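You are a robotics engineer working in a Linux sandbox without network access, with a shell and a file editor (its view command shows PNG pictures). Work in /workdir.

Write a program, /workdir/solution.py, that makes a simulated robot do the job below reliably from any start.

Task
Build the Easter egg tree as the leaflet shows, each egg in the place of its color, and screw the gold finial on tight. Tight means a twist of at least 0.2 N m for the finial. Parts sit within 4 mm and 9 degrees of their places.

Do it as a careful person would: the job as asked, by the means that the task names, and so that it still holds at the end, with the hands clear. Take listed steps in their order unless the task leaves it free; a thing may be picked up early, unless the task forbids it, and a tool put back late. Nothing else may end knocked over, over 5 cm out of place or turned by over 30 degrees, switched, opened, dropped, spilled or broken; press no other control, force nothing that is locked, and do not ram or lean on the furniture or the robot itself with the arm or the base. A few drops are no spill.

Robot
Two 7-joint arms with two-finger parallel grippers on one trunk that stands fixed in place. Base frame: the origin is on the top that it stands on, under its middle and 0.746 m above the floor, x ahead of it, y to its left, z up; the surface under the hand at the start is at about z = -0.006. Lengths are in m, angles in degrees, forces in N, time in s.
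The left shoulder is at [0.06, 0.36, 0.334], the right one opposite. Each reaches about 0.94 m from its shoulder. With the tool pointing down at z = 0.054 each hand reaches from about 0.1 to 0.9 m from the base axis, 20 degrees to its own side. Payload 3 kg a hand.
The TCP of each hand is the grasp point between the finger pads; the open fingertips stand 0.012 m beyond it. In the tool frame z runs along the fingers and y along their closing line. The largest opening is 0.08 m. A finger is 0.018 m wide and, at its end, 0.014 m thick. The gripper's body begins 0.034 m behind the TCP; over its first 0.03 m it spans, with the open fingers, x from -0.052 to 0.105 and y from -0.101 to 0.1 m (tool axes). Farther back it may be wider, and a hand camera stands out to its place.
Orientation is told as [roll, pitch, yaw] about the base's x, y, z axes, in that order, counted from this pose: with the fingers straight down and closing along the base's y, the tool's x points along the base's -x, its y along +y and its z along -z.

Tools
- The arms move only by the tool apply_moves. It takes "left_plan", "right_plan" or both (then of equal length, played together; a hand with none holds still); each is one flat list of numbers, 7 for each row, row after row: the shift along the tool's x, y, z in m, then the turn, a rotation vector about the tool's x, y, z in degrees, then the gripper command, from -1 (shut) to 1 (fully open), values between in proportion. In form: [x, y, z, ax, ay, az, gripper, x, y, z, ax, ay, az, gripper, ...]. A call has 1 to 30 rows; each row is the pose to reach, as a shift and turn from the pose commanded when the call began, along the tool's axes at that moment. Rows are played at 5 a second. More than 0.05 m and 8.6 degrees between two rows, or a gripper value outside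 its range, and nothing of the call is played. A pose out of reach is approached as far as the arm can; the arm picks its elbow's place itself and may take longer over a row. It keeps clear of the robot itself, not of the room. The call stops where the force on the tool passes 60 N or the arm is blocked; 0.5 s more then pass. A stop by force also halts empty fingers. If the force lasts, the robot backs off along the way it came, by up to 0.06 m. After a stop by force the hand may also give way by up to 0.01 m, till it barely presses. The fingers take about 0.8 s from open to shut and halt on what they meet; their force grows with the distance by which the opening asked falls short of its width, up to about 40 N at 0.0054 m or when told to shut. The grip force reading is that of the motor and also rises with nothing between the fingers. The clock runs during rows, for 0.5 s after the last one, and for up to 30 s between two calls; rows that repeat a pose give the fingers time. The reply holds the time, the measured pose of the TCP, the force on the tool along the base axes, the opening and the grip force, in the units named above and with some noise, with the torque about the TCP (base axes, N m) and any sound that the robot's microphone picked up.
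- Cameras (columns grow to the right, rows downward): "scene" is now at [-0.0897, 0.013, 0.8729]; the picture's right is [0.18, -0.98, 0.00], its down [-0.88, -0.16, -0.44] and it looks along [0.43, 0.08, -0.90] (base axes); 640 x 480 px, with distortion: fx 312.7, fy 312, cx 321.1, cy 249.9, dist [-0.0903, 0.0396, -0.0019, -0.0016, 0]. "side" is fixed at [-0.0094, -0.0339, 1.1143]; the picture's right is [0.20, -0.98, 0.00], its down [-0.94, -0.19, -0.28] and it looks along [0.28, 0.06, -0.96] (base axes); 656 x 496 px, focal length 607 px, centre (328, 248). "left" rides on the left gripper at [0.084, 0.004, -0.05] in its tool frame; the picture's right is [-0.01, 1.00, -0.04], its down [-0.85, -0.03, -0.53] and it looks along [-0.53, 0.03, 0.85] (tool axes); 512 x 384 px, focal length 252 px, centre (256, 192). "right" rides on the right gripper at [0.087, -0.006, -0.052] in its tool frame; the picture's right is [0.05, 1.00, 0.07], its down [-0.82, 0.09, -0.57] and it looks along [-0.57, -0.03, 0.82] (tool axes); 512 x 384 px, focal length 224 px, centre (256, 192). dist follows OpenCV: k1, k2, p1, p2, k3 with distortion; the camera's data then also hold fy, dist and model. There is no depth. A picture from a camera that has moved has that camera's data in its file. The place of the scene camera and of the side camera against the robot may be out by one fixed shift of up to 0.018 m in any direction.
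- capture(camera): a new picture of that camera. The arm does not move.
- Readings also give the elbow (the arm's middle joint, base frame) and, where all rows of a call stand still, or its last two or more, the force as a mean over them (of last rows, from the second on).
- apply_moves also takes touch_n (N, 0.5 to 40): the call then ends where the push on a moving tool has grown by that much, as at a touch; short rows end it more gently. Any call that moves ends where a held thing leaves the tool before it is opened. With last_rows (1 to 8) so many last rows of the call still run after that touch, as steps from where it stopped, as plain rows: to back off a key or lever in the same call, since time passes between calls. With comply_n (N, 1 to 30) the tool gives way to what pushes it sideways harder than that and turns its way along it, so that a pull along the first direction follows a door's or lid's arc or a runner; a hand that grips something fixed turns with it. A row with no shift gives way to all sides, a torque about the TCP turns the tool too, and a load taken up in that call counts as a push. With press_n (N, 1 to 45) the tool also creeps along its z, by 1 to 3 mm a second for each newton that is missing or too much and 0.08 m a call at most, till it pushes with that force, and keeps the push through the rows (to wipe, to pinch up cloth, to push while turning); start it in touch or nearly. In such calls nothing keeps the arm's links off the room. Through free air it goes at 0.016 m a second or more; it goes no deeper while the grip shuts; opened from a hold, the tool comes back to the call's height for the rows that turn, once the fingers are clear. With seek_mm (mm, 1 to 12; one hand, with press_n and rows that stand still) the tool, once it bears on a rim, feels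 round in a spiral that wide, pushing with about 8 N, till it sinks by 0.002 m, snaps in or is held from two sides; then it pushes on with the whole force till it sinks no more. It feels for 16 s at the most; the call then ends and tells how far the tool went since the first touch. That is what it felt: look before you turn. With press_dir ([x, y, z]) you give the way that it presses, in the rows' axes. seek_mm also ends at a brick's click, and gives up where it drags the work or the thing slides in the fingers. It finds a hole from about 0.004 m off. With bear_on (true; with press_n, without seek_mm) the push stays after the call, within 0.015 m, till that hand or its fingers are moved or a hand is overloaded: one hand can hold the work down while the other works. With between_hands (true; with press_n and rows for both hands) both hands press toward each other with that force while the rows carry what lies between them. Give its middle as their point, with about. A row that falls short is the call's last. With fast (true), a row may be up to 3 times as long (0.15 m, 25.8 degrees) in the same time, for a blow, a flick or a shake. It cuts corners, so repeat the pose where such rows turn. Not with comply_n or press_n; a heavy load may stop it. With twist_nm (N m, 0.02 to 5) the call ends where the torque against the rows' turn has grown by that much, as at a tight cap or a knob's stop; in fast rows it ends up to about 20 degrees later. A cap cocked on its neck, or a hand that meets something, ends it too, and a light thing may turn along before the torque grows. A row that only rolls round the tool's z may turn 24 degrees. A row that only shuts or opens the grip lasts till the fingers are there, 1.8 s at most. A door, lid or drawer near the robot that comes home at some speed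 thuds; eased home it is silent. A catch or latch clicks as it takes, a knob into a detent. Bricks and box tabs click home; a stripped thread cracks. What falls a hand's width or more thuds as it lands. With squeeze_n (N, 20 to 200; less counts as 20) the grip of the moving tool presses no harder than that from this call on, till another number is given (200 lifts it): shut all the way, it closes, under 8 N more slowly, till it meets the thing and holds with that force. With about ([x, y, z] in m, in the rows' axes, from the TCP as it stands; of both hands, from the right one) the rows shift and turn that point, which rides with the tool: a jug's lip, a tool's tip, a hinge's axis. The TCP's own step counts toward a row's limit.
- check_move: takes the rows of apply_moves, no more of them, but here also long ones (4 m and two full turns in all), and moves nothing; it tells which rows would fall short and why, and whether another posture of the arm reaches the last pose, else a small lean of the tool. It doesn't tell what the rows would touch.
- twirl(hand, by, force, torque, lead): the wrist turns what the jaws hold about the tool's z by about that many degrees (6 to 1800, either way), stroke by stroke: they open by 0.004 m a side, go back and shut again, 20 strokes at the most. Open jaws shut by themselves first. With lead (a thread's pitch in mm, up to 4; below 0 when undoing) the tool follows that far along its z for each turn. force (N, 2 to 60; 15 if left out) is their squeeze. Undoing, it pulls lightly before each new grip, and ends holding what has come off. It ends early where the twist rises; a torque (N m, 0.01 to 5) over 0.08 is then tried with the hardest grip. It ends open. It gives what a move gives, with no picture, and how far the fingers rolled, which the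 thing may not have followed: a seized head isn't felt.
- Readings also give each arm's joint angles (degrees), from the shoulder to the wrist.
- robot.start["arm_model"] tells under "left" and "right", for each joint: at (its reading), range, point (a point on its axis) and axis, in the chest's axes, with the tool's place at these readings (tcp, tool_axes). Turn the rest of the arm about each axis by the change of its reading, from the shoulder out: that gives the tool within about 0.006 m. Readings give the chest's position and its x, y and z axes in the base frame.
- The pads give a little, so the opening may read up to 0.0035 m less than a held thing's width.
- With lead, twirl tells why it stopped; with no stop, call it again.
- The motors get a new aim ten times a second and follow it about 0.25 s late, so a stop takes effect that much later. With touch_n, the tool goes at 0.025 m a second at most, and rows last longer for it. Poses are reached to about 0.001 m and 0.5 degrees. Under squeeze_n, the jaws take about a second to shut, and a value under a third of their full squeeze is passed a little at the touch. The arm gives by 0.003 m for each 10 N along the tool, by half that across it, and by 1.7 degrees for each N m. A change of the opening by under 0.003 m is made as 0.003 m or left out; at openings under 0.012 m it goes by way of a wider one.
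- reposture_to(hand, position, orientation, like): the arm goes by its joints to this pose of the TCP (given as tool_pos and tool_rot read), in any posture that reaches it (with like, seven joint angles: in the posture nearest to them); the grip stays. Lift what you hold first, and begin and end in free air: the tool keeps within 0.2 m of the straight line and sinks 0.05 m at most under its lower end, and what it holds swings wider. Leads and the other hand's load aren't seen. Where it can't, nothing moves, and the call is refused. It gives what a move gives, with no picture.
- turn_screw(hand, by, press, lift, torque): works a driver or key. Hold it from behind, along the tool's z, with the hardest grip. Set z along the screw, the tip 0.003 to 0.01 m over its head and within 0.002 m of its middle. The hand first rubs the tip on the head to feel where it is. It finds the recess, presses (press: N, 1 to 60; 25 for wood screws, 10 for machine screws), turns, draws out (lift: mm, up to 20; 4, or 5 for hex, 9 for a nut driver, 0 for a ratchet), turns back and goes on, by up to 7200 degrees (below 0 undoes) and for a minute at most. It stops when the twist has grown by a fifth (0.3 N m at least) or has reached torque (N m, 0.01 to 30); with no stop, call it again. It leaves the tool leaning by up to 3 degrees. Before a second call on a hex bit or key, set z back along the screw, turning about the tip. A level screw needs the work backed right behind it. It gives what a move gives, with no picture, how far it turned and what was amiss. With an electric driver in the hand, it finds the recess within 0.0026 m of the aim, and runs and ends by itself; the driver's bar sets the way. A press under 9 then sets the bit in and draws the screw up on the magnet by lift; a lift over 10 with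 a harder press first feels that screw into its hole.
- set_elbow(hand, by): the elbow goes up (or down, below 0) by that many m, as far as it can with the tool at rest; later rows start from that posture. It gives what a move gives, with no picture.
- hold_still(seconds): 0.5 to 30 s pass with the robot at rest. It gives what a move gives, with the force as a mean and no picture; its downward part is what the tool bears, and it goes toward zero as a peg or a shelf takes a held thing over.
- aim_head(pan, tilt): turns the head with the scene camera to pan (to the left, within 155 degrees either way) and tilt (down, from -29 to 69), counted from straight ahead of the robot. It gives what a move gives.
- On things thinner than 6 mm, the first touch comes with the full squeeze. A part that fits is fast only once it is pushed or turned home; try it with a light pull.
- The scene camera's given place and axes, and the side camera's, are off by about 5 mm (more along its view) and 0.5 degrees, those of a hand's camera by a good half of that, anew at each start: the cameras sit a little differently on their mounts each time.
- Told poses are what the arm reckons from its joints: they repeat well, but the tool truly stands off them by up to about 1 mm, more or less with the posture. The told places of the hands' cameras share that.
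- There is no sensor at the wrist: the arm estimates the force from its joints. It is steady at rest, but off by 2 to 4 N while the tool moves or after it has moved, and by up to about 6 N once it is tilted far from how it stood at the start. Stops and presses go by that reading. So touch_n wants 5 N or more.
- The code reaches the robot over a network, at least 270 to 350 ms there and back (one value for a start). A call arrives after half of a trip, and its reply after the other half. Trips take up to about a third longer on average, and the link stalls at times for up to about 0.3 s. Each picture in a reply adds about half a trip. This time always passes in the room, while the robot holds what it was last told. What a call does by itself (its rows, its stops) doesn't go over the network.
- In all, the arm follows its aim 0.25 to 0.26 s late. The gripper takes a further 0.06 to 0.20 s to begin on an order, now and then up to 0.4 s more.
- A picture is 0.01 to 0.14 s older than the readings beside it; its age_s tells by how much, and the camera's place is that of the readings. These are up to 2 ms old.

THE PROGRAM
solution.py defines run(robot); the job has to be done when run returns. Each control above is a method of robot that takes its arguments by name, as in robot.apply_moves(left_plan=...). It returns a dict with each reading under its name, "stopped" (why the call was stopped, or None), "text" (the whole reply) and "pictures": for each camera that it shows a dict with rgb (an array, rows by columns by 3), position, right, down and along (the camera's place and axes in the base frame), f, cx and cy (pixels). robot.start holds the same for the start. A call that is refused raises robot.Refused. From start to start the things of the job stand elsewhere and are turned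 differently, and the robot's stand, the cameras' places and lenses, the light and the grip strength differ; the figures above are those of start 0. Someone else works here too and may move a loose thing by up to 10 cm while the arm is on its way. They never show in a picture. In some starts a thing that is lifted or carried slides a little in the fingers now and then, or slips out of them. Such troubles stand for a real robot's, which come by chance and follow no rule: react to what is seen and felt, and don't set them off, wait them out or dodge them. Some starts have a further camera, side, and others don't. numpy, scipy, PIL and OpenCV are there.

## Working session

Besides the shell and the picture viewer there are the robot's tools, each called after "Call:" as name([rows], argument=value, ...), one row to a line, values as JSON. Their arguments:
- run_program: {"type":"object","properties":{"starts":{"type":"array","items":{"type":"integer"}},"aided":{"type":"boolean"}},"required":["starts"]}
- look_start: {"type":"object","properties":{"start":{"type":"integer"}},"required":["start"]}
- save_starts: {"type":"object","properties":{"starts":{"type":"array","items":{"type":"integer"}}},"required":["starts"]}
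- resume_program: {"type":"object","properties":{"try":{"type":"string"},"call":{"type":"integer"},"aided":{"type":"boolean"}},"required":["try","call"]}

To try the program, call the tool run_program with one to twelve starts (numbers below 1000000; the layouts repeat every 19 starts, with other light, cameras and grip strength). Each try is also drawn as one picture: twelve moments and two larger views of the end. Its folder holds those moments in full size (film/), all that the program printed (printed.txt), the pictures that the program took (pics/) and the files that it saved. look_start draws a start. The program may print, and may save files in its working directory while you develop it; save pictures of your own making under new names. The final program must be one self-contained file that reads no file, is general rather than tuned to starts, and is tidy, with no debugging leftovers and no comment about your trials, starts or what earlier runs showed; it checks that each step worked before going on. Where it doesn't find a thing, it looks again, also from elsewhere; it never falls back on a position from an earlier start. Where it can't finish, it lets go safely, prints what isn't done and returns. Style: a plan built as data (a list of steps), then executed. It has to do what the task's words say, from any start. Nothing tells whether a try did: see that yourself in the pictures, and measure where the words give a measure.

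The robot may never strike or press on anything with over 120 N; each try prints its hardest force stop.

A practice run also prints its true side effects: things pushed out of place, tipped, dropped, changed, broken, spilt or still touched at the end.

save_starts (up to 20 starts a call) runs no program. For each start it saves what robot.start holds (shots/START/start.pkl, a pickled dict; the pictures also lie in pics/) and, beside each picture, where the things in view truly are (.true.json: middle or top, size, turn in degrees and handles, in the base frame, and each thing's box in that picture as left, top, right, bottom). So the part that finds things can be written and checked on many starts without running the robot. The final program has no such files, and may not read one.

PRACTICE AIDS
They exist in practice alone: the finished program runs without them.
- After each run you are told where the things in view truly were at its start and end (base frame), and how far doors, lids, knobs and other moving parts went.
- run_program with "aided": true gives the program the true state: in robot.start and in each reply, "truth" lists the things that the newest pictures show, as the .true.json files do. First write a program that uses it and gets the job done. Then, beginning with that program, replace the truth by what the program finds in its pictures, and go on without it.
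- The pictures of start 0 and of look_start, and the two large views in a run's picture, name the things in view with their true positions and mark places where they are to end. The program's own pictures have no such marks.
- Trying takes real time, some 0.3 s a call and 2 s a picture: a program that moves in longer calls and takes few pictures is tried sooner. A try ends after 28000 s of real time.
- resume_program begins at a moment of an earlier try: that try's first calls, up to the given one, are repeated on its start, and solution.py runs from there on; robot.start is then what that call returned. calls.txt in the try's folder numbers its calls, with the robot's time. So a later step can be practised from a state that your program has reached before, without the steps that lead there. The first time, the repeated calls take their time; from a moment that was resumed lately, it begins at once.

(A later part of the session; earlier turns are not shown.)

```bash
cd /workdir && cat src/p6_eyes.py src/p7_hands.py
```

```text
# ---------------------------------------------------------------- looking

def cheapest(options, judge):
    """The best (cost, result) among (cost, details...) options; judge gives a further (cost, result) or None."""
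    best = None
    for cost, *details in sorted(options, key=lambda option: option[0]):
        if best and cost + 0.6 >= best[0]:
            break
        verdict = judge(*details)
        if verdict and (best is None or cost + verdict[0] < best[0]):
            best = cost + verdict[0], verdict[1]
    return best


class Eyes:
    """Brings the cameras to where they see what is needed."""

    SIGHT = unit((0, -0.17, 1))
    SHEET_VIEWS = (  # the point on the sheet, distance, yaw, slope, roll
        ((-0.06, 0.17), 0.24, -35, 42, 0), ((0, 0.16), 0.34, 0, 50, -65), ((0.1, 0.08), 0.19, 10, 50, 0),
        ((0.04, 0.19), 0.2, 35, 35, 0), ((0, 0.16), 0.3, 0, 50, 65))
    SWEEP = ((-0.24, 0.1), (-0.16, 0.27), (-0.12, 0.42), (0.12, 0.42), (0.16, 0.27), (0.08, 0.12))  # on one side of the mat
    OUTSKIRTS = ((-0.35, 0.15), (-0.28, 0.54), (0, 0.54), (0.3, 0.5), (0.32, 0.28))

    def __init__(self, robot, arms):
        self.robot, self.arms = robot, arms
        self.bench = self.finder = None
        self.whites = {}

    def capture(self, arm):
        data = self.robot.capture(camera=arm.side)["pictures"][arm.side]
        tool = told_camera(data) @ arm.told_mount.inv
        picture = Picture(data, tool @ arm.mount, arm.side)
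        picture.white = self.whites.get(arm.side, picture.white)
        arm.tool = tool
        for box in Hand.fingers(arm.width) + arm.hand.body[:1]:
            picture.cover(tool(box.corners()))
        return picture

    def aiming(self, arm, point, distance, yaw, slope, roll=0.0):
        """The tool's pose from which its camera has a point well in view."""
        sight = arm.mount.R @ self.SIGHT
        R = tool_axes(yaw, slope - np.degrees(np.arcsin(sight[2]))) @ turn(sight, roll)
        return Pose(R, point - R @ (arm.mount.p + distance * sight))

    def view_from(self, point, options):
        """Goes to the best of these (cost, arm, pose) vantages and gives a list of the picture from there; empty if there is none."""
        obstacles = self.bench.obstacles()

        def judge(arm, pose):
            if arm.hand_gaps(*stacked([pose]), obstacles, arm.width, arm.load).min() < 0.015:
                return None
            eye = pose(arm.mount.p)
            line = np.linspace(eye, point + 0.04 * unit(eye - point), 12)
            hidden = (obstacles + arm.robot_obstacles()).gap(line).min() < 0.008
            found = arm.posture_for([pose], obstacles)
            return found and (found[0] + 3 * hidden, (arm, pose, found[1]))

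        for _ in range(3):
            best = cheapest(options, judge)
            if best is None:
                break
            arm, pose, q = best[1]
            try:
                arm.travel(q)
                return [self.capture(arm)]
            except Trouble as trouble:
                print("Looking from elsewhere:", trouble)
                options = [option for option in options if option[1] is not arm or option[2].angle_to(pose) > 25]
        return []

    def look_at(self, point, distance, slope=65, yaw=None, arms=None):
        """A picture of a point, about so far off and so steeply down, and along yaw if that is given."""
        options = []
        for arm in arms or self.arms:
            aside = 0.8 * max(0.0, -arm.sign * point[1] / 0.2) + 0.3 * arm.parked
            for turned, steeper, farther in itertools.product(range(-180, 180, 20), (0, -15, 15, 30), (0, 0.06, 0.14)):
                cost = aside + abs(steeper) / 25 + farther * 12 + (abs(turned) / 400 if yaw is None else abs(turned) / 20)
                options.append((cost, arm, self.aiming(arm, point, distance + farther, (yaw or 0) + turned, slope + steeper)))
        return self.view_from(point, options)

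    def find_mat(self):
        kit = Kit(0.96)
        for pan, tilt in (None, None), (0, 62), (15, 55), (-15, 55):
            if pan is not None:
                self.robot.aim_head(pan=pan, tilt=tilt)
            data = self.robot.capture(camera="scene")["pictures"]["scene"]
            mat, contrast = locate_mat(Picture(data, told_camera(data), "scene"), np.array(Kit.MAT[:2]) * kit.mm)
            if contrast > 0.05:
                self.bench = Bench(kit, mat)
                self.finder = Finder(self.bench, np.vstack([TRUNK] + [arm.linkage.column for arm in self.arms]) - (0, 0, 0, 0.01))
                for arm in self.arms:
                    arm.surroundings = self.bench.obstacles
                return
        raise Trouble("the mat is not in sight")

    def sheet_pictures(self, arm):
        sheet, pictures = self.bench.sheet, []
        for at, distance, yaw, slope, roll in self.SHEET_VIEWS:
            point = sheet((*at, 0))
            options = [(4 * (1 - share) + steeper / 20 + farther * 15, arm,
                        self.aiming(arm, point, distance + farther, heading(-sheet.z) + share * yaw, slope + steeper, share * roll))
                       for share in (1, 0.8, 0.6) for steeper in (0, 8, 16) for farther in (0, 0.04, 0.08)]
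            pictures += self.view_from(point, options)
        return pictures

    def sweep(self, arm, spots, distance=0.3):
        return [picture for x, y in spots for picture in self.look_at(self.bench.mat((x, arm.sign * y, 0)), distance, 70, arms=[arm])]

    def round_tree(self, arm, height, distance, slope, yaws):
        point, ahead = self.bench.stand.pose(height * EZ), heading(self.bench.mat.x)
        return [picture for yaw in yaws for picture in self.look_at(point, distance, slope, ahead - arm.sign * yaw, [arm])]

    def survey(self):
        """Looks over the bench, learns how the hand cameras sit, and measures the kit. Gives the pictures."""
        self.find_mat()
        bench, pictures = self.bench, []
        for distance in 0.3, 0.24:
            for arm in self.arms[::-1]:
                pictures += self.sweep(arm, self.SWEEP, distance) + self.sheet_pictures(arm)
                pictures += self.round_tree(arm, 0.16, 0.16, 45, (20, 70))
            corrections, doubts, bench.sheet = calibrate(pictures, bench.sheet, bench.SHEET)
            if max(doubts.values()) < 0.3 * MM:
                break
        else:
            raise Trouble("the hand cameras do not see enough of the leaflet")
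        paper = lattice(bench.sheet, (-0.17, 0.02), (0.17, 0.28), 6 * MM)
        for arm in self.arms:
            own = [picture for picture in pictures if picture.name == arm.side]
            arm.mount, self.whites[arm.side] = arm.mount.nudged(corrections[arm.side]), paper_white(own, paper)
            for picture in own:
                picture.pose, picture.white = picture.pose.nudged(corrections[arm.side]), self.whites[arm.side]
        if not self.finder.measure_mat(pictures):
            pictures += [picture for arm in self.arms for picture in self.sweep(arm, self.SWEEP, 0.22)]
            if not self.finder.measure_mat(pictures):
                raise Trouble("the stand is not found on the mat")
        return pictures

    def read_leaflet(self, pictures):
        for yaw in 0, 30, -30, None:
            layout = self.finder.read_leaflet(pictures)
            if layout:
                self.bench.surveyed = True
                return layout
            if yaw is not None:
                pictures = self.look_at(self.bench.sheet((0.1, 0.05, 0)), 0.2, 55, heading(-self.bench.sheet.z) + yaw)
        raise Trouble("the leaflet cannot be read")

    def further_looks(self):
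        """Ever wider searches, each as a list of new pictures."""
        for thing in self.bench.having("lost"):
            for yaws in ((-40, 40), (-120, 120)) if thing.pose else ():
                point = np.r_[thing.pose.p[:2], self.bench.mat.p[2]]
                if thing.state == "lost":
                    yield [picture for yaw in yaws for picture in self.look_at(point, 0.26, 70, yaw)]
        for looks in (lambda arm: self.sweep(arm, self.SWEEP, 0.25), lambda arm: self.sweep(arm, self.OUTSKIRTS),
                      lambda arm: self.round_tree(arm, 0.02, 0.28, 40, (0, 50, 100))):
            for arm in sorted(self.arms, key=lambda arm: arm.parked):
                yield looks(arm)

    def search(self):
        """Looks on till all lost things are found. What stays unseen is given up."""
        pictures = []
        if self.bench.having("lost"):
            for more in self.further_looks():
                pictures += more
                if pictures and self.finder.find_lost(pictures, (16, 28, 42)):
                    return
        for thing in self.bench.having("lost"):
            print(f"A {thing.name} is nowhere to be seen.")
            thing.state = "gone"

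# ---------------------------------------------------------------- choosing how to take and to put

@dataclass(eq=False)
class Goal:
    """Where a thing is to be let go, and from how far above it comes down."""
    pose: Pose
    rise: float
    on_tree: bool = False
    costs: dict = field(default_factory=dict)

    def tool(self, shape, hold, near):
        """The tool's pose, turned least from the axes near, that brings a held shape here."""
        if shape.kind == "branch":
            ends = [self.pose @ Pose(turn(EZ, yaw)) @ hold.inv for yaw in (0, 180)]
            return min(ends, key=Pose(near).angle_to)
        R = swing(near @ hold.z, self.pose.z) @ near
        if self.on_tree:
            return Pose(R, self.pose.p - R @ hold.p)
        tilt = np.degrees(np.arctan2(R[2, 0], -R[2, 2]))
        R = turn(R[:, 1], np.clip(np.clip(tilt, -30, 53) - tilt, -16, 16)) @ R  # from this lean it rights itself
        return Pose(R, self.pose.p + (shape.depth_below(R @ hold.R) - shape.depth_below(self.pose.R)) * EZ - R @ hold.p)


@dataclass
class Way:
    """Poses for the tool to go through, the last being where the fingers shut or open."""
    arm: Arm
    path: list
    opening: float
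    width: float
    onward: list = field(default_factory=list)
    posture: np.ndarray = None


def grips(shape, pose):
    """(cost, tool pose, width between the fingers) for each way of gripping a shape."""
    if shape.kind == "branch":
        radius, bar, pad = shape.peg[0], shape.radius * 1.13, shape.radius * 1.75
        spots = [(out / 0.08, out, bar) for out in np.arange(0.026, radius - 0.02, 0.007)] + [(3, radius, pad)]
        up = turn(EX, 0 if pose.z[2] > 0 else 180)
        return [(cost + abs(tilt + 15) / 40 + lift / 8, pose @ Pose(up @ turn(EZ, end)) @ Pose(tool_axes(180, tilt), (out, 0, lift * MM)), width)
                for cost, out, width in spots for end in (0, 180) for tilt in (0, -10, -20, -30, -40) for lift in (2, 5, 8.5)]
    width, waist = 2 * shape.radius, pose(shape.waist * EZ)
    if pose.z[2] > 0.95:
        return [(lift / 6, Pose(tool_axes(yaw, tilt), waist + lift * MM * EZ), width)
                for yaw in range(0, 360, 15) for tilt in range(-30, 61, 10) for lift in (2, 5.5)]
    return [((lift + along) / 8, Pose(tool_axes(heading(pose.z) + yaw, tilt), waist + (lift * EZ + along * pose.z) * MM), width)
            for yaw in (0, 180) for tilt in range(-35, 61, 5) for lift in (1.5, 3.5, 5.5) for along in (0, 5)]


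def crowding(gaps, least, ample):
    """The cost of clearances: none where they are ample, endless below the least."""
    return np.where(gaps < least, np.inf, 2.5 * np.maximum(0, 1 - gaps / ample) ** 2).sum(-1)


class Planner:
    LEAST, AMPLE = np.array([4, 0.5]) * MM, np.array([22, 8]) * MM  # round the hand's body and round the fingers

    def __init__(self, bench, arms):
        self.bench, self.arms = bench, arms
        self.reserved = NO_BALLS

    def best_way(self, thing, options, paths):
        """The cheapest Way among (cost, arm, last pose, width) options; paths gives (cost, path, onward) for a last pose."""
        around = self.bench.obstacles([thing], ground=False) + Obstacles(balls=[self.reserved])
        ground, sifted = self.bench.ground(), []
        for arm, width in {(option[1], option[3]): None for option in options}:
            costs, poses = zip(*[(cost, pose) for cost, whose, pose, wide in options if whose is arm and wide == width])
            for extra, opening in (0, width + 14 * MM), (0.7, width + 6.5 * MM):
                R, p = stacked(poses)
                low = np.minimum(arm.hand.body_gap(R, p, ground) - MM, arm.hand.finger_gap(R, p, ground, opening)) < 1.2 * MM
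                total = np.array(costs) + extra + crowding(arm.hand_gaps(R, p, around, opening)[:, :2], self.LEAST, self.AMPLE)
                sifted += [(total[k], arm, poses[k], opening, width) for k in np.nonzero(np.isfinite(total) & ~low)[0]]

        def judge(arm, last, opening, width):
            for cost, path, onward, load in paths(arm, last):
                gaps = arm.hand_gaps(*stacked(densify(path + onward, 0.012)), around, opening, load)
                if (gaps[:, :2] >= self.LEAST).all() and gaps[:, 2].min() >= min(gaps[-1, 2], 0) - MM:
                    found = arm.posture_for(path + onward, around + ground)
                    there = arm.hand_gaps(*stacked([last]), around, opening)[0]
                    cost += np.subtract(*crowding(np.array([gaps.min(0), there])[:, :2], self.LEAST, self.AMPLE))
                    return found and (cost + found[0], Way(arm, path, opening, width, onward, found[1]))
            return None

        return cheapest(sifted, judge)

    def to_take(self, thing, goal=None, pose=None, arms=None):
        """(cost, Way) for taking a thing so that it can be put at the goal, or None."""
        pose = pose or thing.pose

        def paths(arm, grip):
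            load = placed(grip.inv @ pose, thing.shape.balls) if thing.state != "built" else NO_BALLS
            for cost, lift, away in (0, 14, -grip.z), (0.2, 14, EZ), (1, 2, unit(-grip.z * (1, 1, 0.02))):
                lifted = grip.shifted(lift * MM * EZ)
                yield cost, [lifted.shifted(0.055 * away), lifted, grip], [], load

        options = [(cost + 0.3 * arm.parked + (self.cost_to_put(arm, thing, grip.inv @ pose, width, goal) if goal else 0), arm, grip, width)
                   for arm in arms or self.arms for cost, grip, width in grips(thing.shape, pose)]
        return self.best_way(thing, [option for option in options if np.isfinite(option[0])], paths)

    def cost_to_put(self, arm, thing, hold, width, goal):
        along = hold.inv.p[0 if thing.kind == "branch" else 2]
        key = arm.side, round(np.degrees(np.arctan2(hold.z[0], -hold.z[2])) / 3), round(abs(along) / 0.004)
        if key not in goal.costs:
            goal.costs[key] = (self.to_put(arm, thing, hold, width, goal) or (np.inf,))[0]
        return goal.costs[key]

    def to_put(self, arm, thing, hold, width, goal):
        """(cost, Way) for putting a held thing at the goal, or None."""
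        def paths(arm, seat):
            above = seat.shifted(goal.rise * EZ)
            for cost, away in (0, -seat.z), (0.5, EZ):
                looks = [above.shifted(0.05 * away + aside * seat.y) for aside in ((0.022, -0.018) if goal.on_tree else (0,))]
                yield cost, [*looks, above, seat], [seat.shifted(0.06 * away)], NO_BALLS

        options = []
        for yaw in range(0, 360, 180 if thing.kind == "branch" or goal.pose.z[2] < 0.9 else 15):
            ahead = heading(goal.pose.x if goal.pose.z[2] > 0.9 else goal.pose.z)
            seat = goal.tool(thing.shape, hold, tool_axes(ahead + yaw))
            tilt = np.degrees(np.arctan2(seat.x[2], -seat.z[2]))
            liked, allowed = {"egg": (30, 75), "bead": (0, 36), "finial": (0, 7), "branch": (-15, 40)}[thing.kind]
            if not goal.on_tree or abs(tilt - liked) < allowed:
                options.append((abs(tilt - liked) / 25 if goal.on_tree else abs(tilt) / 60, arm, seat, width))
        return self.best_way(thing, options, paths)

    def free_spots(self, thing, count=8):
        """Places on the mat or the table with room round them, the best first."""
        bench = self.bench
        points = lattice(bench.mat, (-0.28, -0.44), (0.15, 0.44), 0.015).reshape(-1, 3)
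        points[:, 2] = bench.floor(points)
        around = bench.obstacles([thing], ground=False) + Obstacles(balls=[TRUNK] + [arm.linkage.column for arm in self.arms])
        flat = np.ptp(bench.floor(points[:, None] + 0.03 * circle(8)), axis=1) == 0
        points = points[flat & (around.gap(points + 0.008 * EZ) > 0.022) & (length(points - bench.stand.pose.p) > 0.2)]
        cost = (length(points - thing.pose.p) + 2 * np.abs(points[:, 1]) + 40 * (bench.mat.p[2] - points[:, 2])
                - 30 * np.minimum(around.gap(points + 0.05 * EZ), 0.08))
        points, chosen = points[np.argsort(cost)], []
        while len(points) and len(chosen) < count:
            chosen.append(points[0])
            points = points[length(points - points[0]) > 0.07]
        return chosen

    def to_set_aside(self, thing, goal=None):
        """A Way to take a thing and a Goal on free ground, from where it is easier to bring to the goal; or None."""
        spots = self.free_spots(thing)
        for spot in spots:
            standing = resting(thing.shape, spot, np.eye(3))
            way = self.to_take(thing, goal, standing.pose) and self.to_take(thing, standing)
            if way:
                return way[1], standing
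        for spot, yaw in itertools.product(spots[:4] if not thing.upright else (), range(0, 360, 60)):
            lying = resting(thing.shape, spot, turn(EZ, yaw) @ turn(EY, 100 if thing.kind == "egg" else 90))
            way = self.to_take(thing, resting(thing.shape, spot, np.eye(3)), lying.pose) and self.to_take(thing, lying)
            if way:
                return way[1], lying
        return None


def resting(shape, spot, R):
    return Goal(Pose(R, spot + shape.depth_below(R) * EZ), 14 * MM)


# ---------------------------------------------------------------- taking and putting

class Handler:
    """Moves one thing at a time, and knows how to get the hand clear at any moment."""

    SQUEEZE = {"branch": 40, "bead": 30, "egg": 30, "finial": 30}
    NUDGES = np.vstack([np.zeros((2, 3)), 1.3 * MM * circle(5), 2.4 * MM * circle(7)])

    def __init__(self, eyes, planner):
        self.eyes, self.finder, self.planner = eyes, eyes.finder, planner
        self.arm = self.thing = self.hold = self.width = None
        self.way_out = []

    def follow(self, arm, thing, path):
        """Looks at the thing that is to be taken, and carries the path over to where it is seen."""
        before, picture = thing.pose, self.eyes.capture(arm)
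        self.finder.check_neighbours(thing, picture)
        if not self.finder.look_again(thing, picture) or length(thing.pose.p - before.p) > 7 * MM:
            raise Trouble(f"the {thing.name} is not where it was")
        if self.eyes.bench.having("lost"):
            raise Trouble("something nearby is not where it was")
        axis = 0 if thing.kind == "branch" else 2
        yaw = heading(thing.pose.R[:, axis]) - heading(before.R[:, axis]) if abs(before.R[2, axis]) < 0.9 else 0
        return [pose.turned_about(before.p, turn(EZ, yaw)).shifted(thing.pose.p - before.p) for pose in path]

    def take(self, thing, way):
        self.arm = arm = way.arm
        arm.open_to(way.opening)
        arm.travel(way.posture)
        path = self.follow(arm, thing, way.path)
        for k in 1, 2:
            self.way_out = path[:k][::-1]
            if arm.feel(path[k], touch=8) and length(arm.tool.p - path[2].p) > 2 * MM:
                thing.state = "lost"
                raise Trouble(f"the hand met something on its way to the {thing.name}")
        path = self.follow(arm, thing, path)
        arm.trim(path[2])
        arm.shut(self.SQUEEZE[thing.kind])
        if not -5 * MM < arm.width - way.width < 2.5 * MM:
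            thing.state = "lost"
            arm.open_to(way.opening)
            raise Trouble(f"the fingers did not close on the {thing.name}")
        hold = arm.tool.inv @ thing.pose
        axis = hold.x if thing.kind == "branch" else hold.z
        hold = Pose(swing(axis, axis * (1, 0, 1))) @ hold
        self.thing, self.width, thing.state = thing, way.width, "held"
        self.set_hold(Pose(hold.R, hold.p * (1, 0, 1)))
        self.withdraw()

    def set_hold(self, hold):
        self.hold, self.arm.load = hold, placed(hold, self.thing.shape.balls)

    def withdraw(self):
        poses, self.way_out = self.way_out, []
        if poses:
            self.arm.move(*poses, step=0.014)

    def look_past_load(self):
        """A picture, after measuring in it how the held thing sits now."""
        arm, thing = self.arm, self.thing
        picture = self.eyes.capture(arm)
        thing.pose = arm.tool @ self.hold
        if not self.finder.in_hand(thing, picture, arm.tool):
            print(f"The {thing.name} is hard to make out in the hand.")
        self.set_hold(arm.tool.inv @ thing.pose)
        return picture

    def approach(self, goal, sight):
        """Brings the held thing near the goal, which sight corrects from the pictures. Gives the Way and the true seat."""
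        arm, thing = self.arm, self.thing
        for _ in range(4):
            found = self.planner.to_put(arm, thing, self.hold, self.width, goal)
            if not found:
                break
            way, pictures = found[1], []
            arm.travel(way.posture)
            for k, pose in enumerate(way.path[:-2]):
                if k:
                    arm.move(pose)
                pictures.append(self.look_past_load())
            if sight:
                goal.pose = sight(pictures)
            seat = goal.tool(thing.shape, self.hold, way.path[-1].R)
            if seat.angle_to(way.path[-1]) < 4 and length(seat.p - way.path[-1].p) < 4 * MM:
                return way, seat
        raise Trouble(f"the {thing.name} cannot be put down as it sits in the hand")

    def lower(self, goal, sight=None, slack=3 * MM, tries=1):
        """Lowers the held thing till it bears, at most slack above the goal. Gives the Way."""
        arm = self.arm
        for nudge in self.NUDGES[:tries]:
            way, seat = self.approach(goal, sight)
            above = seat.shifted(nudge + goal.rise * EZ)
            self.way_out = [above, way.path[-3]]
            arm.move(above.shifted(5 * MM * EZ), above, step=0.014)
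            arm.trim(above)
            arm.feel(arm.aim.shifted(-(goal.rise + 2 * MM) * EZ), touch=8 if self.thing.kind == "branch" else 6,
                     step=0.005 if goal.rise > 0.03 else 0.002)
            self.thing.pose = arm.tool @ self.hold
            if arm.tool.p[2] - seat.p[2] < slack:
                return way
            self.withdraw()
        raise Trouble(f"the {self.thing.name} does not go down to its place")

    def let_go(self, way, state):
        arm, thing = self.arm, self.thing
        self.thing, thing.state, arm.load = None, state, NO_BALLS
        self.way_out = [arm.aim.shifted(way.onward[0].p - way.path[-1].p)]
        arm.open_to(way.opening)
        self.withdraw()

    def put_down(self, goal):
        """Sets the held thing on the ground, and sees how it has come to rest."""
        thing = self.thing
        self.let_go(self.lower(goal, slack=6 * MM), "lost")
        picture = self.eyes.capture(self.arm)
        found = self.finder.recognise(thing.shape, goal.pose(thing.shape.waist * EZ), [picture], thing.colour) \
            if thing.kind != "branch" else self.finder.fit(thing, [picture], leeway(3, 3))
        if found.support > 0.5:
            thing.pose, thing.state = found.pose, "loose"
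        self.eyes.search()

    def set_aside(self, thing, goal=None):
        found = self.planner.to_set_aside(thing, goal)
        if not found:
            raise Trouble(f"the {thing.name} is out of the hands' reach")
        self.take(thing, found[0])
        self.put_down(found[1])

    def fetch(self, things, goal):
        """Takes whichever of these things is easiest to bring to the goal, moving it first if need be."""
        for _ in range(4):
            loose = [thing for thing in things if thing.state == "loose"]
            ways = [(*found, thing) for thing in loose if (found := self.planner.to_take(thing, goal))]
            if ways:
                _, way, thing = min(ways, key=lambda entry: entry[0])
                return self.take(thing, way)
            if not loose:
                raise Trouble("the part for it is not to be found")
            self.set_aside(max(loose, key=lambda thing: thing.upright), goal)
        raise Trouble("the part does not come to stand so that it can be taken")

    def get_clear(self):
        """Backs the hand out from wherever it is, and sets down what it still holds."""
        thing = self.thing
        try:
            self.withdraw()
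            if thing and len(self.arm.load):
                self.put_down(self.nearest_rest())
        finally:
            if self.thing and not len(self.arm.load):
                self.thing, thing.state, thing.pose = None, "lost", self.arm.tool @ self.hold

    def nearest_rest(self):
        thing = self.thing
        turns = [np.eye(3)] + [turn(EZ, yaw) @ turn(EY, 0 if thing.kind == "branch" else 95) for yaw in (90, 0, 180, 270)]
        for R, spot in itertools.product(turns, self.planner.free_spots(thing)):
            goal = resting(thing.shape, spot, R)
            room = self.eyes.bench.obstacles(ground=False).gap(goal.pose(thing.shape.balls[:, :3])) - thing.shape.balls[:, 3]
            if room.min() > 3 * MM and self.planner.to_put(self.arm, thing, self.hold, self.width, goal):
                return goal
        raise Trouble(f"there is no room to set the {thing.name} down")
```

```bash
cd /workdir && cat src/p8_job.py dev/debug.py dev/spy.py
```

```text
# ---------------------------------------------------------------- building the tree

@dataclass(eq=False)
class Step:
    """One entry of the plan: the action, the parts that would do, and their seat on the stand or on an earlier step's part."""
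    text: str
    action: object
    parts: list = field(default_factory=list)
    seat: Pose = None
    on: "Step" = None
    thing: Thing = None
    done: bool = False


class Builder:
    TRIES = 6
    LEAD, TWIST = 1.25, 0.4  # the finial's pitch in mm, and the twist in N m that it is tightened to
    STUD_SHOWING = 8 * MM

    def __init__(self, robot):
        self.robot = robot
        self.arms = [Arm(robot, side) for side in SIDES]
        self.arms[0].other, self.arms[1].other = self.arms[::-1]
        self.eyes = Eyes(robot, self.arms)
        self.bench = self.finder = self.planner = self.handler = None
        self.plan = []

    def prepare(self):
        """Surveys the bench, reads the leaflet and draws up the plan."""
        pictures = self.eyes.survey()
        self.bench, self.finder = self.eyes.bench, self.eyes.finder
        self.plan = make_plan(self.bench.kit, self.eyes.read_leaflet(pictures))
        self.bench.things = list(dict.fromkeys(thing for step in self.plan for thing in step.parts))
        self.finder.find_lost(pictures)
        self.eyes.search()
        self.planner = Planner(self.bench, self.arms)
        self.handler = Handler(self.eyes, self.planner)

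    def carry_out(self):
        for step in self.plan:
            if not self.attempt(step) and step.action not in (Builder.clear_ground, Builder.set_egg):
                break

    def attempt(self, step):
        for _ in range(self.TRIES):
            try:
                self.handler.get_clear()
                if not (step.thing and step.thing.state == "lost" and step.action is not Builder.screw_on and self.confirm(step)):
                    self.eyes.search()
                    step.action(self, step)
                step.done = True
                break
            except Trouble as trouble:
                print(f"To {step.text}: {trouble}.")
        return step.done

    def finish(self):
        """Lets go, brings the hands clear and tells what is not done."""
        chores = [self.handler.get_clear] if self.handler else []
        for chore in chores + [arm.park for arm in self.arms]:
            try:
                chore()
            except Trouble as trouble:
                print(f"To come clear: {trouble}.")
        undone = [step.text for step in self.plan if not step.done] if self.plan else ["build the tree"]
        print("Not done: " + "; ".join(undone) if undone else "The tree is built and its finial is tight.")

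    # -- where things belong, and whether they are there

    def place(self, step):
        """Where a step's part belongs, as the tree stands now."""
        place = self.bench.stand.pose @ step.seat
        if step.on and step.on.thing.kind == "branch":
            branch = step.on.thing
            pegs = branch.pose([branch.shape.peg, branch.shape.peg * (-1, 1, 1)])
            place.p = min(pegs, key=lambda peg: length(peg - place.p)) + step.parts[0].shape.foot * EZ
        return place

    def sight_post(self, pictures):
        """Corrects the tree's place by its highest round part."""
        stand = self.bench.stand
        beads = [thing for thing in self.bench.having("built") if thing.kind == "bead"]
        mark = max(beads, key=lambda bead: bead.pose.p[2]) if len(beads) > 1 else stand
        found = self.finder.fit(mark, pictures, leeway((2, 2, 0.6), 0))
        if found.support < Finder.SURE and mark is not stand:
            mark, found = stand, self.finder.fit(stand, pictures, leeway((2, 2, 0.6), 0))
        if found.support > Finder.SURE:
            self.bench.move_tree(stand.pose.shifted(found.pose.p - mark.pose.p))
        return found.support > Finder.SURE

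    def sight_branch(self, branch, pictures, degrees=1.5):
        found = self.finder.fit(branch, pictures, leeway((1.2, 1.2, 0.8), (0.4, 0.4, degrees)))
        if found.support > Finder.SURE:
            branch.pose = found.pose
        return found.support > Finder.SURE

    def measure_tree(self):
        """Looks at the tree from several sides, and measures where it stands and how it is turned. Gives the pictures."""
        stand, arm = self.bench.stand, min(self.arms, key=lambda arm: arm.parked)
        pictures = self.eyes.round_tree(arm, 0.11, 0.27, 50, (90, 40, -20))
        found = max((self.finder.fit(stand, pictures, leeway((6, 6, 0.5), 0), stand.pose.shifted(shift))
                     for shift in [0 * EZ, *circle(6) * 0.02]), key=Fit.evidence)
        if found.support > Finder.SURE:
            self.bench.move_tree(found.pose)
        branches = [thing for thing in self.bench.having("built") if thing.kind == "branch"]
        if branches:
            lowest = branches[0]
            found = max((self.finder.fit(lowest, pictures, leeway(1, (0.3, 0.3, 3)), lowest.pose @ Pose(turn(EZ, yaw)))
                         for yaw in range(-48, 49, 8)), key=Fit.evidence)
            yaw = wrap(heading(found.pose.x) - heading(lowest.pose.x))
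            if found.support > Finder.SURE:
                self.bench.move_tree(stand.pose @ Pose(turn(EZ, yaw)))
        for branch in branches:
            self.sight_branch(branch, pictures, 4)
        return pictures

    def sits(self, step, pictures):
        """Whether the pictures show a step's part in its place; None if they do not show enough of that place."""
        thing, place = step.thing, self.place(step)
        found = self.finder.fit(thing, pictures, leeway((1.5, 1.5, 2), (1.5, 1.5, 3) if thing.kind == "branch" else (2, 2, 0)), place)
        if found.count < 25:
            return None
        if found.support < Finder.SURE or length(found.pose.p - place.p) > 3.5 * MM or found.pose.angle_to(place) > 8:
            return False
        yaw = wrap(heading(found.pose.x) - heading(place.x))
        thing.pose, thing.state = place @ Pose(turn(EZ, yaw)), "built"
        return True

    def confirm(self, step, pictures=()):
        """Whether a step's part is in its place, by these pictures or else by more. If not, the part is lost."""
        if not (self.sits(step, pictures) or self.sits(step, self.measure_tree())):
            step.thing.state = "lost"
        return step.thing.state == "built"

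    # -- the actions

    def clear_ground(self, _):
        """Moves away what the growing tree would cover or put out of reach."""
        tree = np.vstack([placed(self.bench.stand.pose @ step.seat, step.parts[0].shape.balls) for step in self.plan if step.seat])
        shade = Obstacles(balls=[tree * (1, 1, 0, 1)])
        for thing in self.bench.having("loose"):
            gap = shade.gap(thing.pose.p[None] * (1, 1, 0))[0]
            if thing.kind != "branch" and thing.state == "loose" and gap < 0.12:
                self.planner.reserved = tree
                later = self.planner.to_take(thing)
                self.planner.reserved = NO_BALLS
                if gap < 0.04 or not later or later[0] > 2.5:
                    self.handler.set_aside(thing)

    def mount(self, step, goal, sight, slack):
        self.handler.fetch(step.parts, goal)
        step.thing = self.handler.thing
        return self.handler.lower(goal, sight, slack, tries=7)

    def leave(self, step, way):
        self.handler.let_go(way, "lost")
        step.thing.pose, step.thing.state = self.place(step), "built"
        if not self.confirm(step, [self.eyes.capture(way.arm)]):
            raise Trouble(f"the {step.thing.name} is not seen in its place")

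    def over_post(self, step, height):
        """A Goal on the post at this height, and a sight for it."""
        def sight(pictures):
            self.sight_post(pictures)
            return self.bench.stand.pose @ Pose(step.seat.R, height * EZ)

        rise = self.bench.kit.stand.top + step.parts[0].shape.foot + 5 * MM - height
        return Goal(sight([]), rise, on_tree=True), sight

    def thread_branch(self, step):
        self.leave(step, self.mount(step, *self.over_post(step, step.seat.p[2]), slack=4 * MM))

    def thread_bead(self, step):
        """The bead is led down the post as far as the hand's palm allows, and slides the rest."""
        height = max(step.seat.p[2], self.bench.kit.stand.top - 28 * MM)
        self.leave(step, self.mount(step, *self.over_post(step, height), slack=5 * MM))

    def set_egg(self, step):
        def sight(pictures):
            if not self.sight_branch(step.on.thing, pictures):
                print("The peg is hard to make out.")
            return self.place(step)

        goal = Goal(self.place(step), Kit.PEG * self.bench.kit.mm + 4 * MM, on_tree=True)
        self.leave(step, self.mount(step, goal, sight, slack=3 * MM))

    def screw_on(self, step):
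        finial = step.parts[0]
        goal, sight = self.over_post(step, step.seat.p[2] + 5 * self.bench.kit.mm)
        way = self.mount(step, goal, sight, slack=2.5 * MM)
        try:
            with self.tree_held(way.arm.other):
                self.twist(way.arm, step)
        finally:
            self.handler.let_go(way, "lost")
        finial.pose, finial.state = self.place(step), "built"
        if not self.confirm(step):
            raise Trouble("the finial is not seen down on the top bead")

    @contextmanager
    def tree_held(self, arm):
        """Holds the tree by the end of a low branch, so that it does not turn with the finial."""
        turner, way = arm.other, None
        turner.staying, turner.load = True, np.vstack([ball_ring(0.085, z, 0.032, 18) for z in (-0.062, -0.12)])
        try:
            branches = [thing for thing in self.bench.having("built") if thing.kind == "branch"][:2]
            ways = [(*found, branch) for branch in branches if (found := self.planner.to_take(branch, arms=[arm]))]
            if not ways:
                raise Trouble("the other hand cannot reach the tree to hold it")
            _, way, branch = min(ways, key=lambda entry: entry[0])
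            arm.open_to(way.opening)
            arm.travel(way.posture)
            before = branch.pose
            self.sight_branch(branch, [self.eyes.capture(arm)], 2)
            path = [branch.pose @ before.inv @ pose for pose in way.path]
            try:
                if arm.feel(path[1], touch=8) or arm.feel(path[2], touch=8):
                    raise Trouble("the other hand met something on its way to the tree")
                arm.trim(path[2])
                arm.shut(30)
                if abs(arm.width - way.width) > 5 * MM:
                    raise Trouble("the other hand did not close on the branch")
                yield
            finally:
                arm.open_to(way.opening)
                arm.move(path[1], path[0], step=0.014)
                arm.park()
        finally:
            turner.staying, turner.load = False, NO_BALLS

    def twist(self, arm, step):
        """Turns the finial till the twist has twice risen to the tightening torque."""
        stops = 0
        for _ in range(7):
            arm.twirl(by=90 if stops else 720, force=20, torque=self.TWIST, lead=self.LEAD)
            stops = stops + 1 if "rose to the torque" in arm.reply["text"] else 0
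            if stops == 2:
                return
        raise Trouble("the finial does not come tight")

    def inspect(self, _):
        """A last look at every part; an egg that is not in its place is set again."""
        pictures = self.measure_tree()
        for step in self.plan:
            if step.done and step.thing and self.sits(step, pictures) is False and not self.confirm(step):
                step.done = False
                if step.action is Builder.set_egg:
                    self.attempt(step)


def make_plan(kit, layout):
    """The steps in the leaflet's order. The layout gives each branch's heading on the sheet and its eggs' colours."""
    def seat(height, yaw=0.0, out=0.0):
        return Pose(turn(EZ, yaw), (height * EZ + out * level(yaw)) * kit.mm)

    beads = [Thing("bead", kit.bead, WOOD) for _ in layout]
    eggs = [Thing(colour_name(colour) + " egg", kit.egg, colour) for _, colours in layout for colour in colours]
    frame, trimming = [], []
    for tier, (size, shape, (drawn, colours)) in enumerate(zip(("longest", "long", "short", "shortest"), kit.branches, layout)):
        yaw, top = drawn - 90, Kit.COLLAR + tier * Kit.PITCH + Kit.BAR
        branch = Step(f"thread on the {size} branch", Builder.thread_branch, [Thing(size + " branch", shape, WHITE)],
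                      seat(top - Kit.BAR / 2, yaw))
        frame += [branch, Step(f"thread a bead on the {size} branch", Builder.thread_bead, beads, seat(top + kit.bead.foot / kit.mm))]
        for end, colour in zip((0, 180), colours):
            trimming.append(Step(f"set the {colour_name(colour)} egg on the {size} branch", Builder.set_egg,
                                 [egg for egg in eggs if hue_gap(egg.colour, colour) < 20],
                                 seat(top + kit.egg.foot / kit.mm, yaw + end, Kit.PEG_RADII[tier]), on=branch))
    finial = Step("screw the finial on tight", Builder.screw_on, [Thing("finial", kit.finial, GOLD)],
                  seat(Kit.COLLAR + len(layout) * Kit.PITCH + kit.finial.foot / kit.mm))
    return [Step("clear the ground round the stand", Builder.clear_ground), *frame, finial, *trimming,
            Step("look the tree over", Builder.inspect)]


def run(robot):
    builder = Builder(robot)
    try:
        builder.prepare()
        builder.carry_out()
    except Trouble as trouble:
        print(f"Cannot go on: {trouble}.")
    builder.finish()

# ---- development wrapper
import builtins,traceback
_run=run; _print=builtins.print; SPY=[None]; BUILD=[None]
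def print(*a): _print(*a); log('PRINT',*a)
def _f(v,k=1000,n=1): return np.round(np.asarray(v)*k,n).tolist()
def true_of(t):
    if t.pose is None or not SPY[0].truth: return ''
    c=t.pose((0,0,(t.shape.top-t.shape.foot)/2)); U=[u for u in SPY[0].truth if t.kind in u['name'] and (t.kind in('bead','stand') or u['name'].split()[0]==t.name.split()[0])]
    if not U: return ''
    u=min(U,key=lambda u:length(c-u['centre'])); return 'ERR %s tilt %.0f/%s'%(_f(c-u['centre']),angle_between(t.pose.z,EZ),u['tilt'])+(' yaw %.1f/%s'%(heading(t.pose.x),u['yaw']) if t.kind=='branch' else '')
def hook(cls,name,after,before=None):
    old=getattr(cls,name)
    def new(s,*a,**k):
        t0=time.time(); b=before and before(s,*a,**k); r=old(s,*a,**k); after(s,a,k,r,time.time()-t0,b); return r
    setattr(cls,name,new)
def state(B):
    tag=SPY[0].n
    keep=[(o,o.robot) for o in [B,B.eyes,*B.arms]]
    for o,_ in keep: o.robot=None
    import types
    class P(pickle.Pickler):
        def persistent_id(s,o):
            if isinstance(o,(type,types.FunctionType)) and getattr(o,'__module__',None)==Builder.__module__: return o.__qualname__
    try: P(open('state_%d.pkl'%tag,'wb')).dump(B)
    except Exception as e: log('no state',e)
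    for o,r in keep: o.robot=r
def load_state(path):
    class U(pickle.Unpickler):
        def persistent_load(s,n): return eval(n,globals())
    return U(open(path,'rb')).load()
def _step(s,step):
    BUILD[0]=s; SPY[0].tag=step.text; log('==== STEP',step.text,'call',SPY[0].n); state(s)
hook(Builder,'attempt',lambda s,a,k,r,t,b:log('==== done' if r else '==== FAILED',a[0].text,'%.0fs'%t,true_of(a[0].thing) if a[0].thing else ''),_step)
hook(Builder,'prepare',lambda s,a,k,r,t,b:[log('scale',s.bench.kit.scale,'stand',_f(s.bench.stand.pose.p),heading(s.bench.mat.x),'%.0fs'%t)]+[log('  ',x.name,x.state,x.pose and _f(x.pose.p),true_of(x)) for x in s.bench.things])
hook(Finder,'fit',lambda s,a,k,r,t,b:(len(a)<4 or r.support>0.3) and len(a[1]) and log('    fit',a[0].name,'sup %.2f n %d'%(r.support,r.count),'d',_f(r.pose.p-b.p),'%.1f'%r.pose.angle_to(b)),lambda s,*a,**k:a[3] if len(a)>3 else a[0].pose)
hook(Finder,'in_hand',lambda s,a,k,r,t,b:log('    in hand',r,'sup %.2f'%LAST[0].support,'d',_f((a[0].pose.p-b.p)@a[2].R),_f(rotvec(a[0].pose.R@b.R.T)@a[2].R,57.3),true_of(a[0]),'%.1fs'%t),lambda s,*a:a[0].pose)
hook(Finder,'find_lost',lambda s,a,k,r,t,b:log('  find_lost',r,'%.1fs'%t,[(x.name,x.state,x.pose and _f(x.pose.p),true_of(x)) for x in b][:3]),lambda s,*a:s.bench.having('lost'))
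hook(Planner,'to_take',lambda s,a,k,r,t,b:log('  to_take',a[0].name,'ghost' if len(a)>2 else '',r and (round(float(r[0]),2),r[1].arm.side,_f(r[1].path[-1].p),'tilt %.0f'%np.degrees(np.arcsin(r[1].path[-1].x[2]))),'%.1fs'%t))
hook(Handler,'approach',lambda s,a,k,r,t,b:log('  seat',_f(r[1].p),'goal',_f(a[0].pose.p)))
hook(Builder,'sits',lambda s,a,k,r,t,b:log('  sits',a[0].thing.name,r))
LAST=[None]; _fit=fit
def fit(*a,**k):
    LAST[0]=_fit(*a,**k); return LAST[0]
RESUME=None
def run(robot):
    robot=SPY[0]=Spy(robot); t0=time.time()
    try:
        if RESUME:
            B=load_state(RESUME); robot.n=int(RESUME.split('_')[-1][:-4])
            for o in [B,B.eyes,*B.arms]: o.robot=robot
            B.plan,full=[s for s in B.plan],B.plan
            for step in full:
                if not step.done and not B.attempt(step) and step.action not in (Builder.clear_ground,Builder.set_egg): break
            B.finish()
        else: _run(robot)
        B=BUILD[0]
        if B and robot.truth:
            robot.capture(camera='scene')
            for s in B.plan:
                if s.thing: log('FINAL',s.text,s.thing.state,true_of(s.thing))
    except Exception: log(traceback.format_exc()); raise
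    finally:
        pickle.dump(dict(start=robot.start,shots=robot.shots),open('shots.pkl','wb')); print('wall %.0f robot %.0f calls %d'%(time.time()-t0,robot.wall,robot.n))

import pickle,time
LOGF=open('log.txt','w',buffering=1)
def log(*a): print(*a,file=LOGF)
class Spy:
    def __init__(s,r): s.r=r; s.start=r.start; s.Refused=r.Refused; s.truth=r.start.get('truth') or []; s.n=0; s.shots=[]; s.last=r.start; s.tag=''; s.wall=0
    def __getattr__(s,name):
        def f(**k):
            t0=time.time()
            try: r=getattr(s.r,name)(**k)
            except s.Refused as e: log('REFUSED',name,e,{a:(np.round(b,3).tolist() if not isinstance(b,str) else b) for a,b in k.items()}); raise
            s.wall+=time.time()-t0; s.n+=1
            if r.get('truth'): s.truth=r['truth']
            side=k.get('hand') or ('left' if 'left_plan' in k else 'right')
            if name=='capture':
                c=k['camera']; s.shots.append(dict(tag=s.tag,n=s.n,cam=c,data=r['pictures'][c],width=s.last.get(c+'_grip_width'),truth=r.get('truth'))); log(s.n,'capture',c,'#%d'%(len(s.shots)-1))
            elif 't' in r:
                s.last=r
                log(s.n,r['t'],name[:5],side[0],r[side+'_tool_pos'],r[side+'_tool_rot'],'F',r[side+'_contact_force'],'w',r[side+'_grip_width'],np.round(r[side+'_joint angles']).astype(int).tolist() if name[0]=='r' else '',[l[:150].replace("the force on the tool changed by as much as was asked; the commanded pose now lies on the row's line, as far along as th",'touch') for l in r['text'].split('\n') if not l.startswith(('left_','right_','chest','head','t:','left joints','right joints','stops so'))] or '')
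            else: log(s.n,name,r['text'][:200])
            return r
        return f
```

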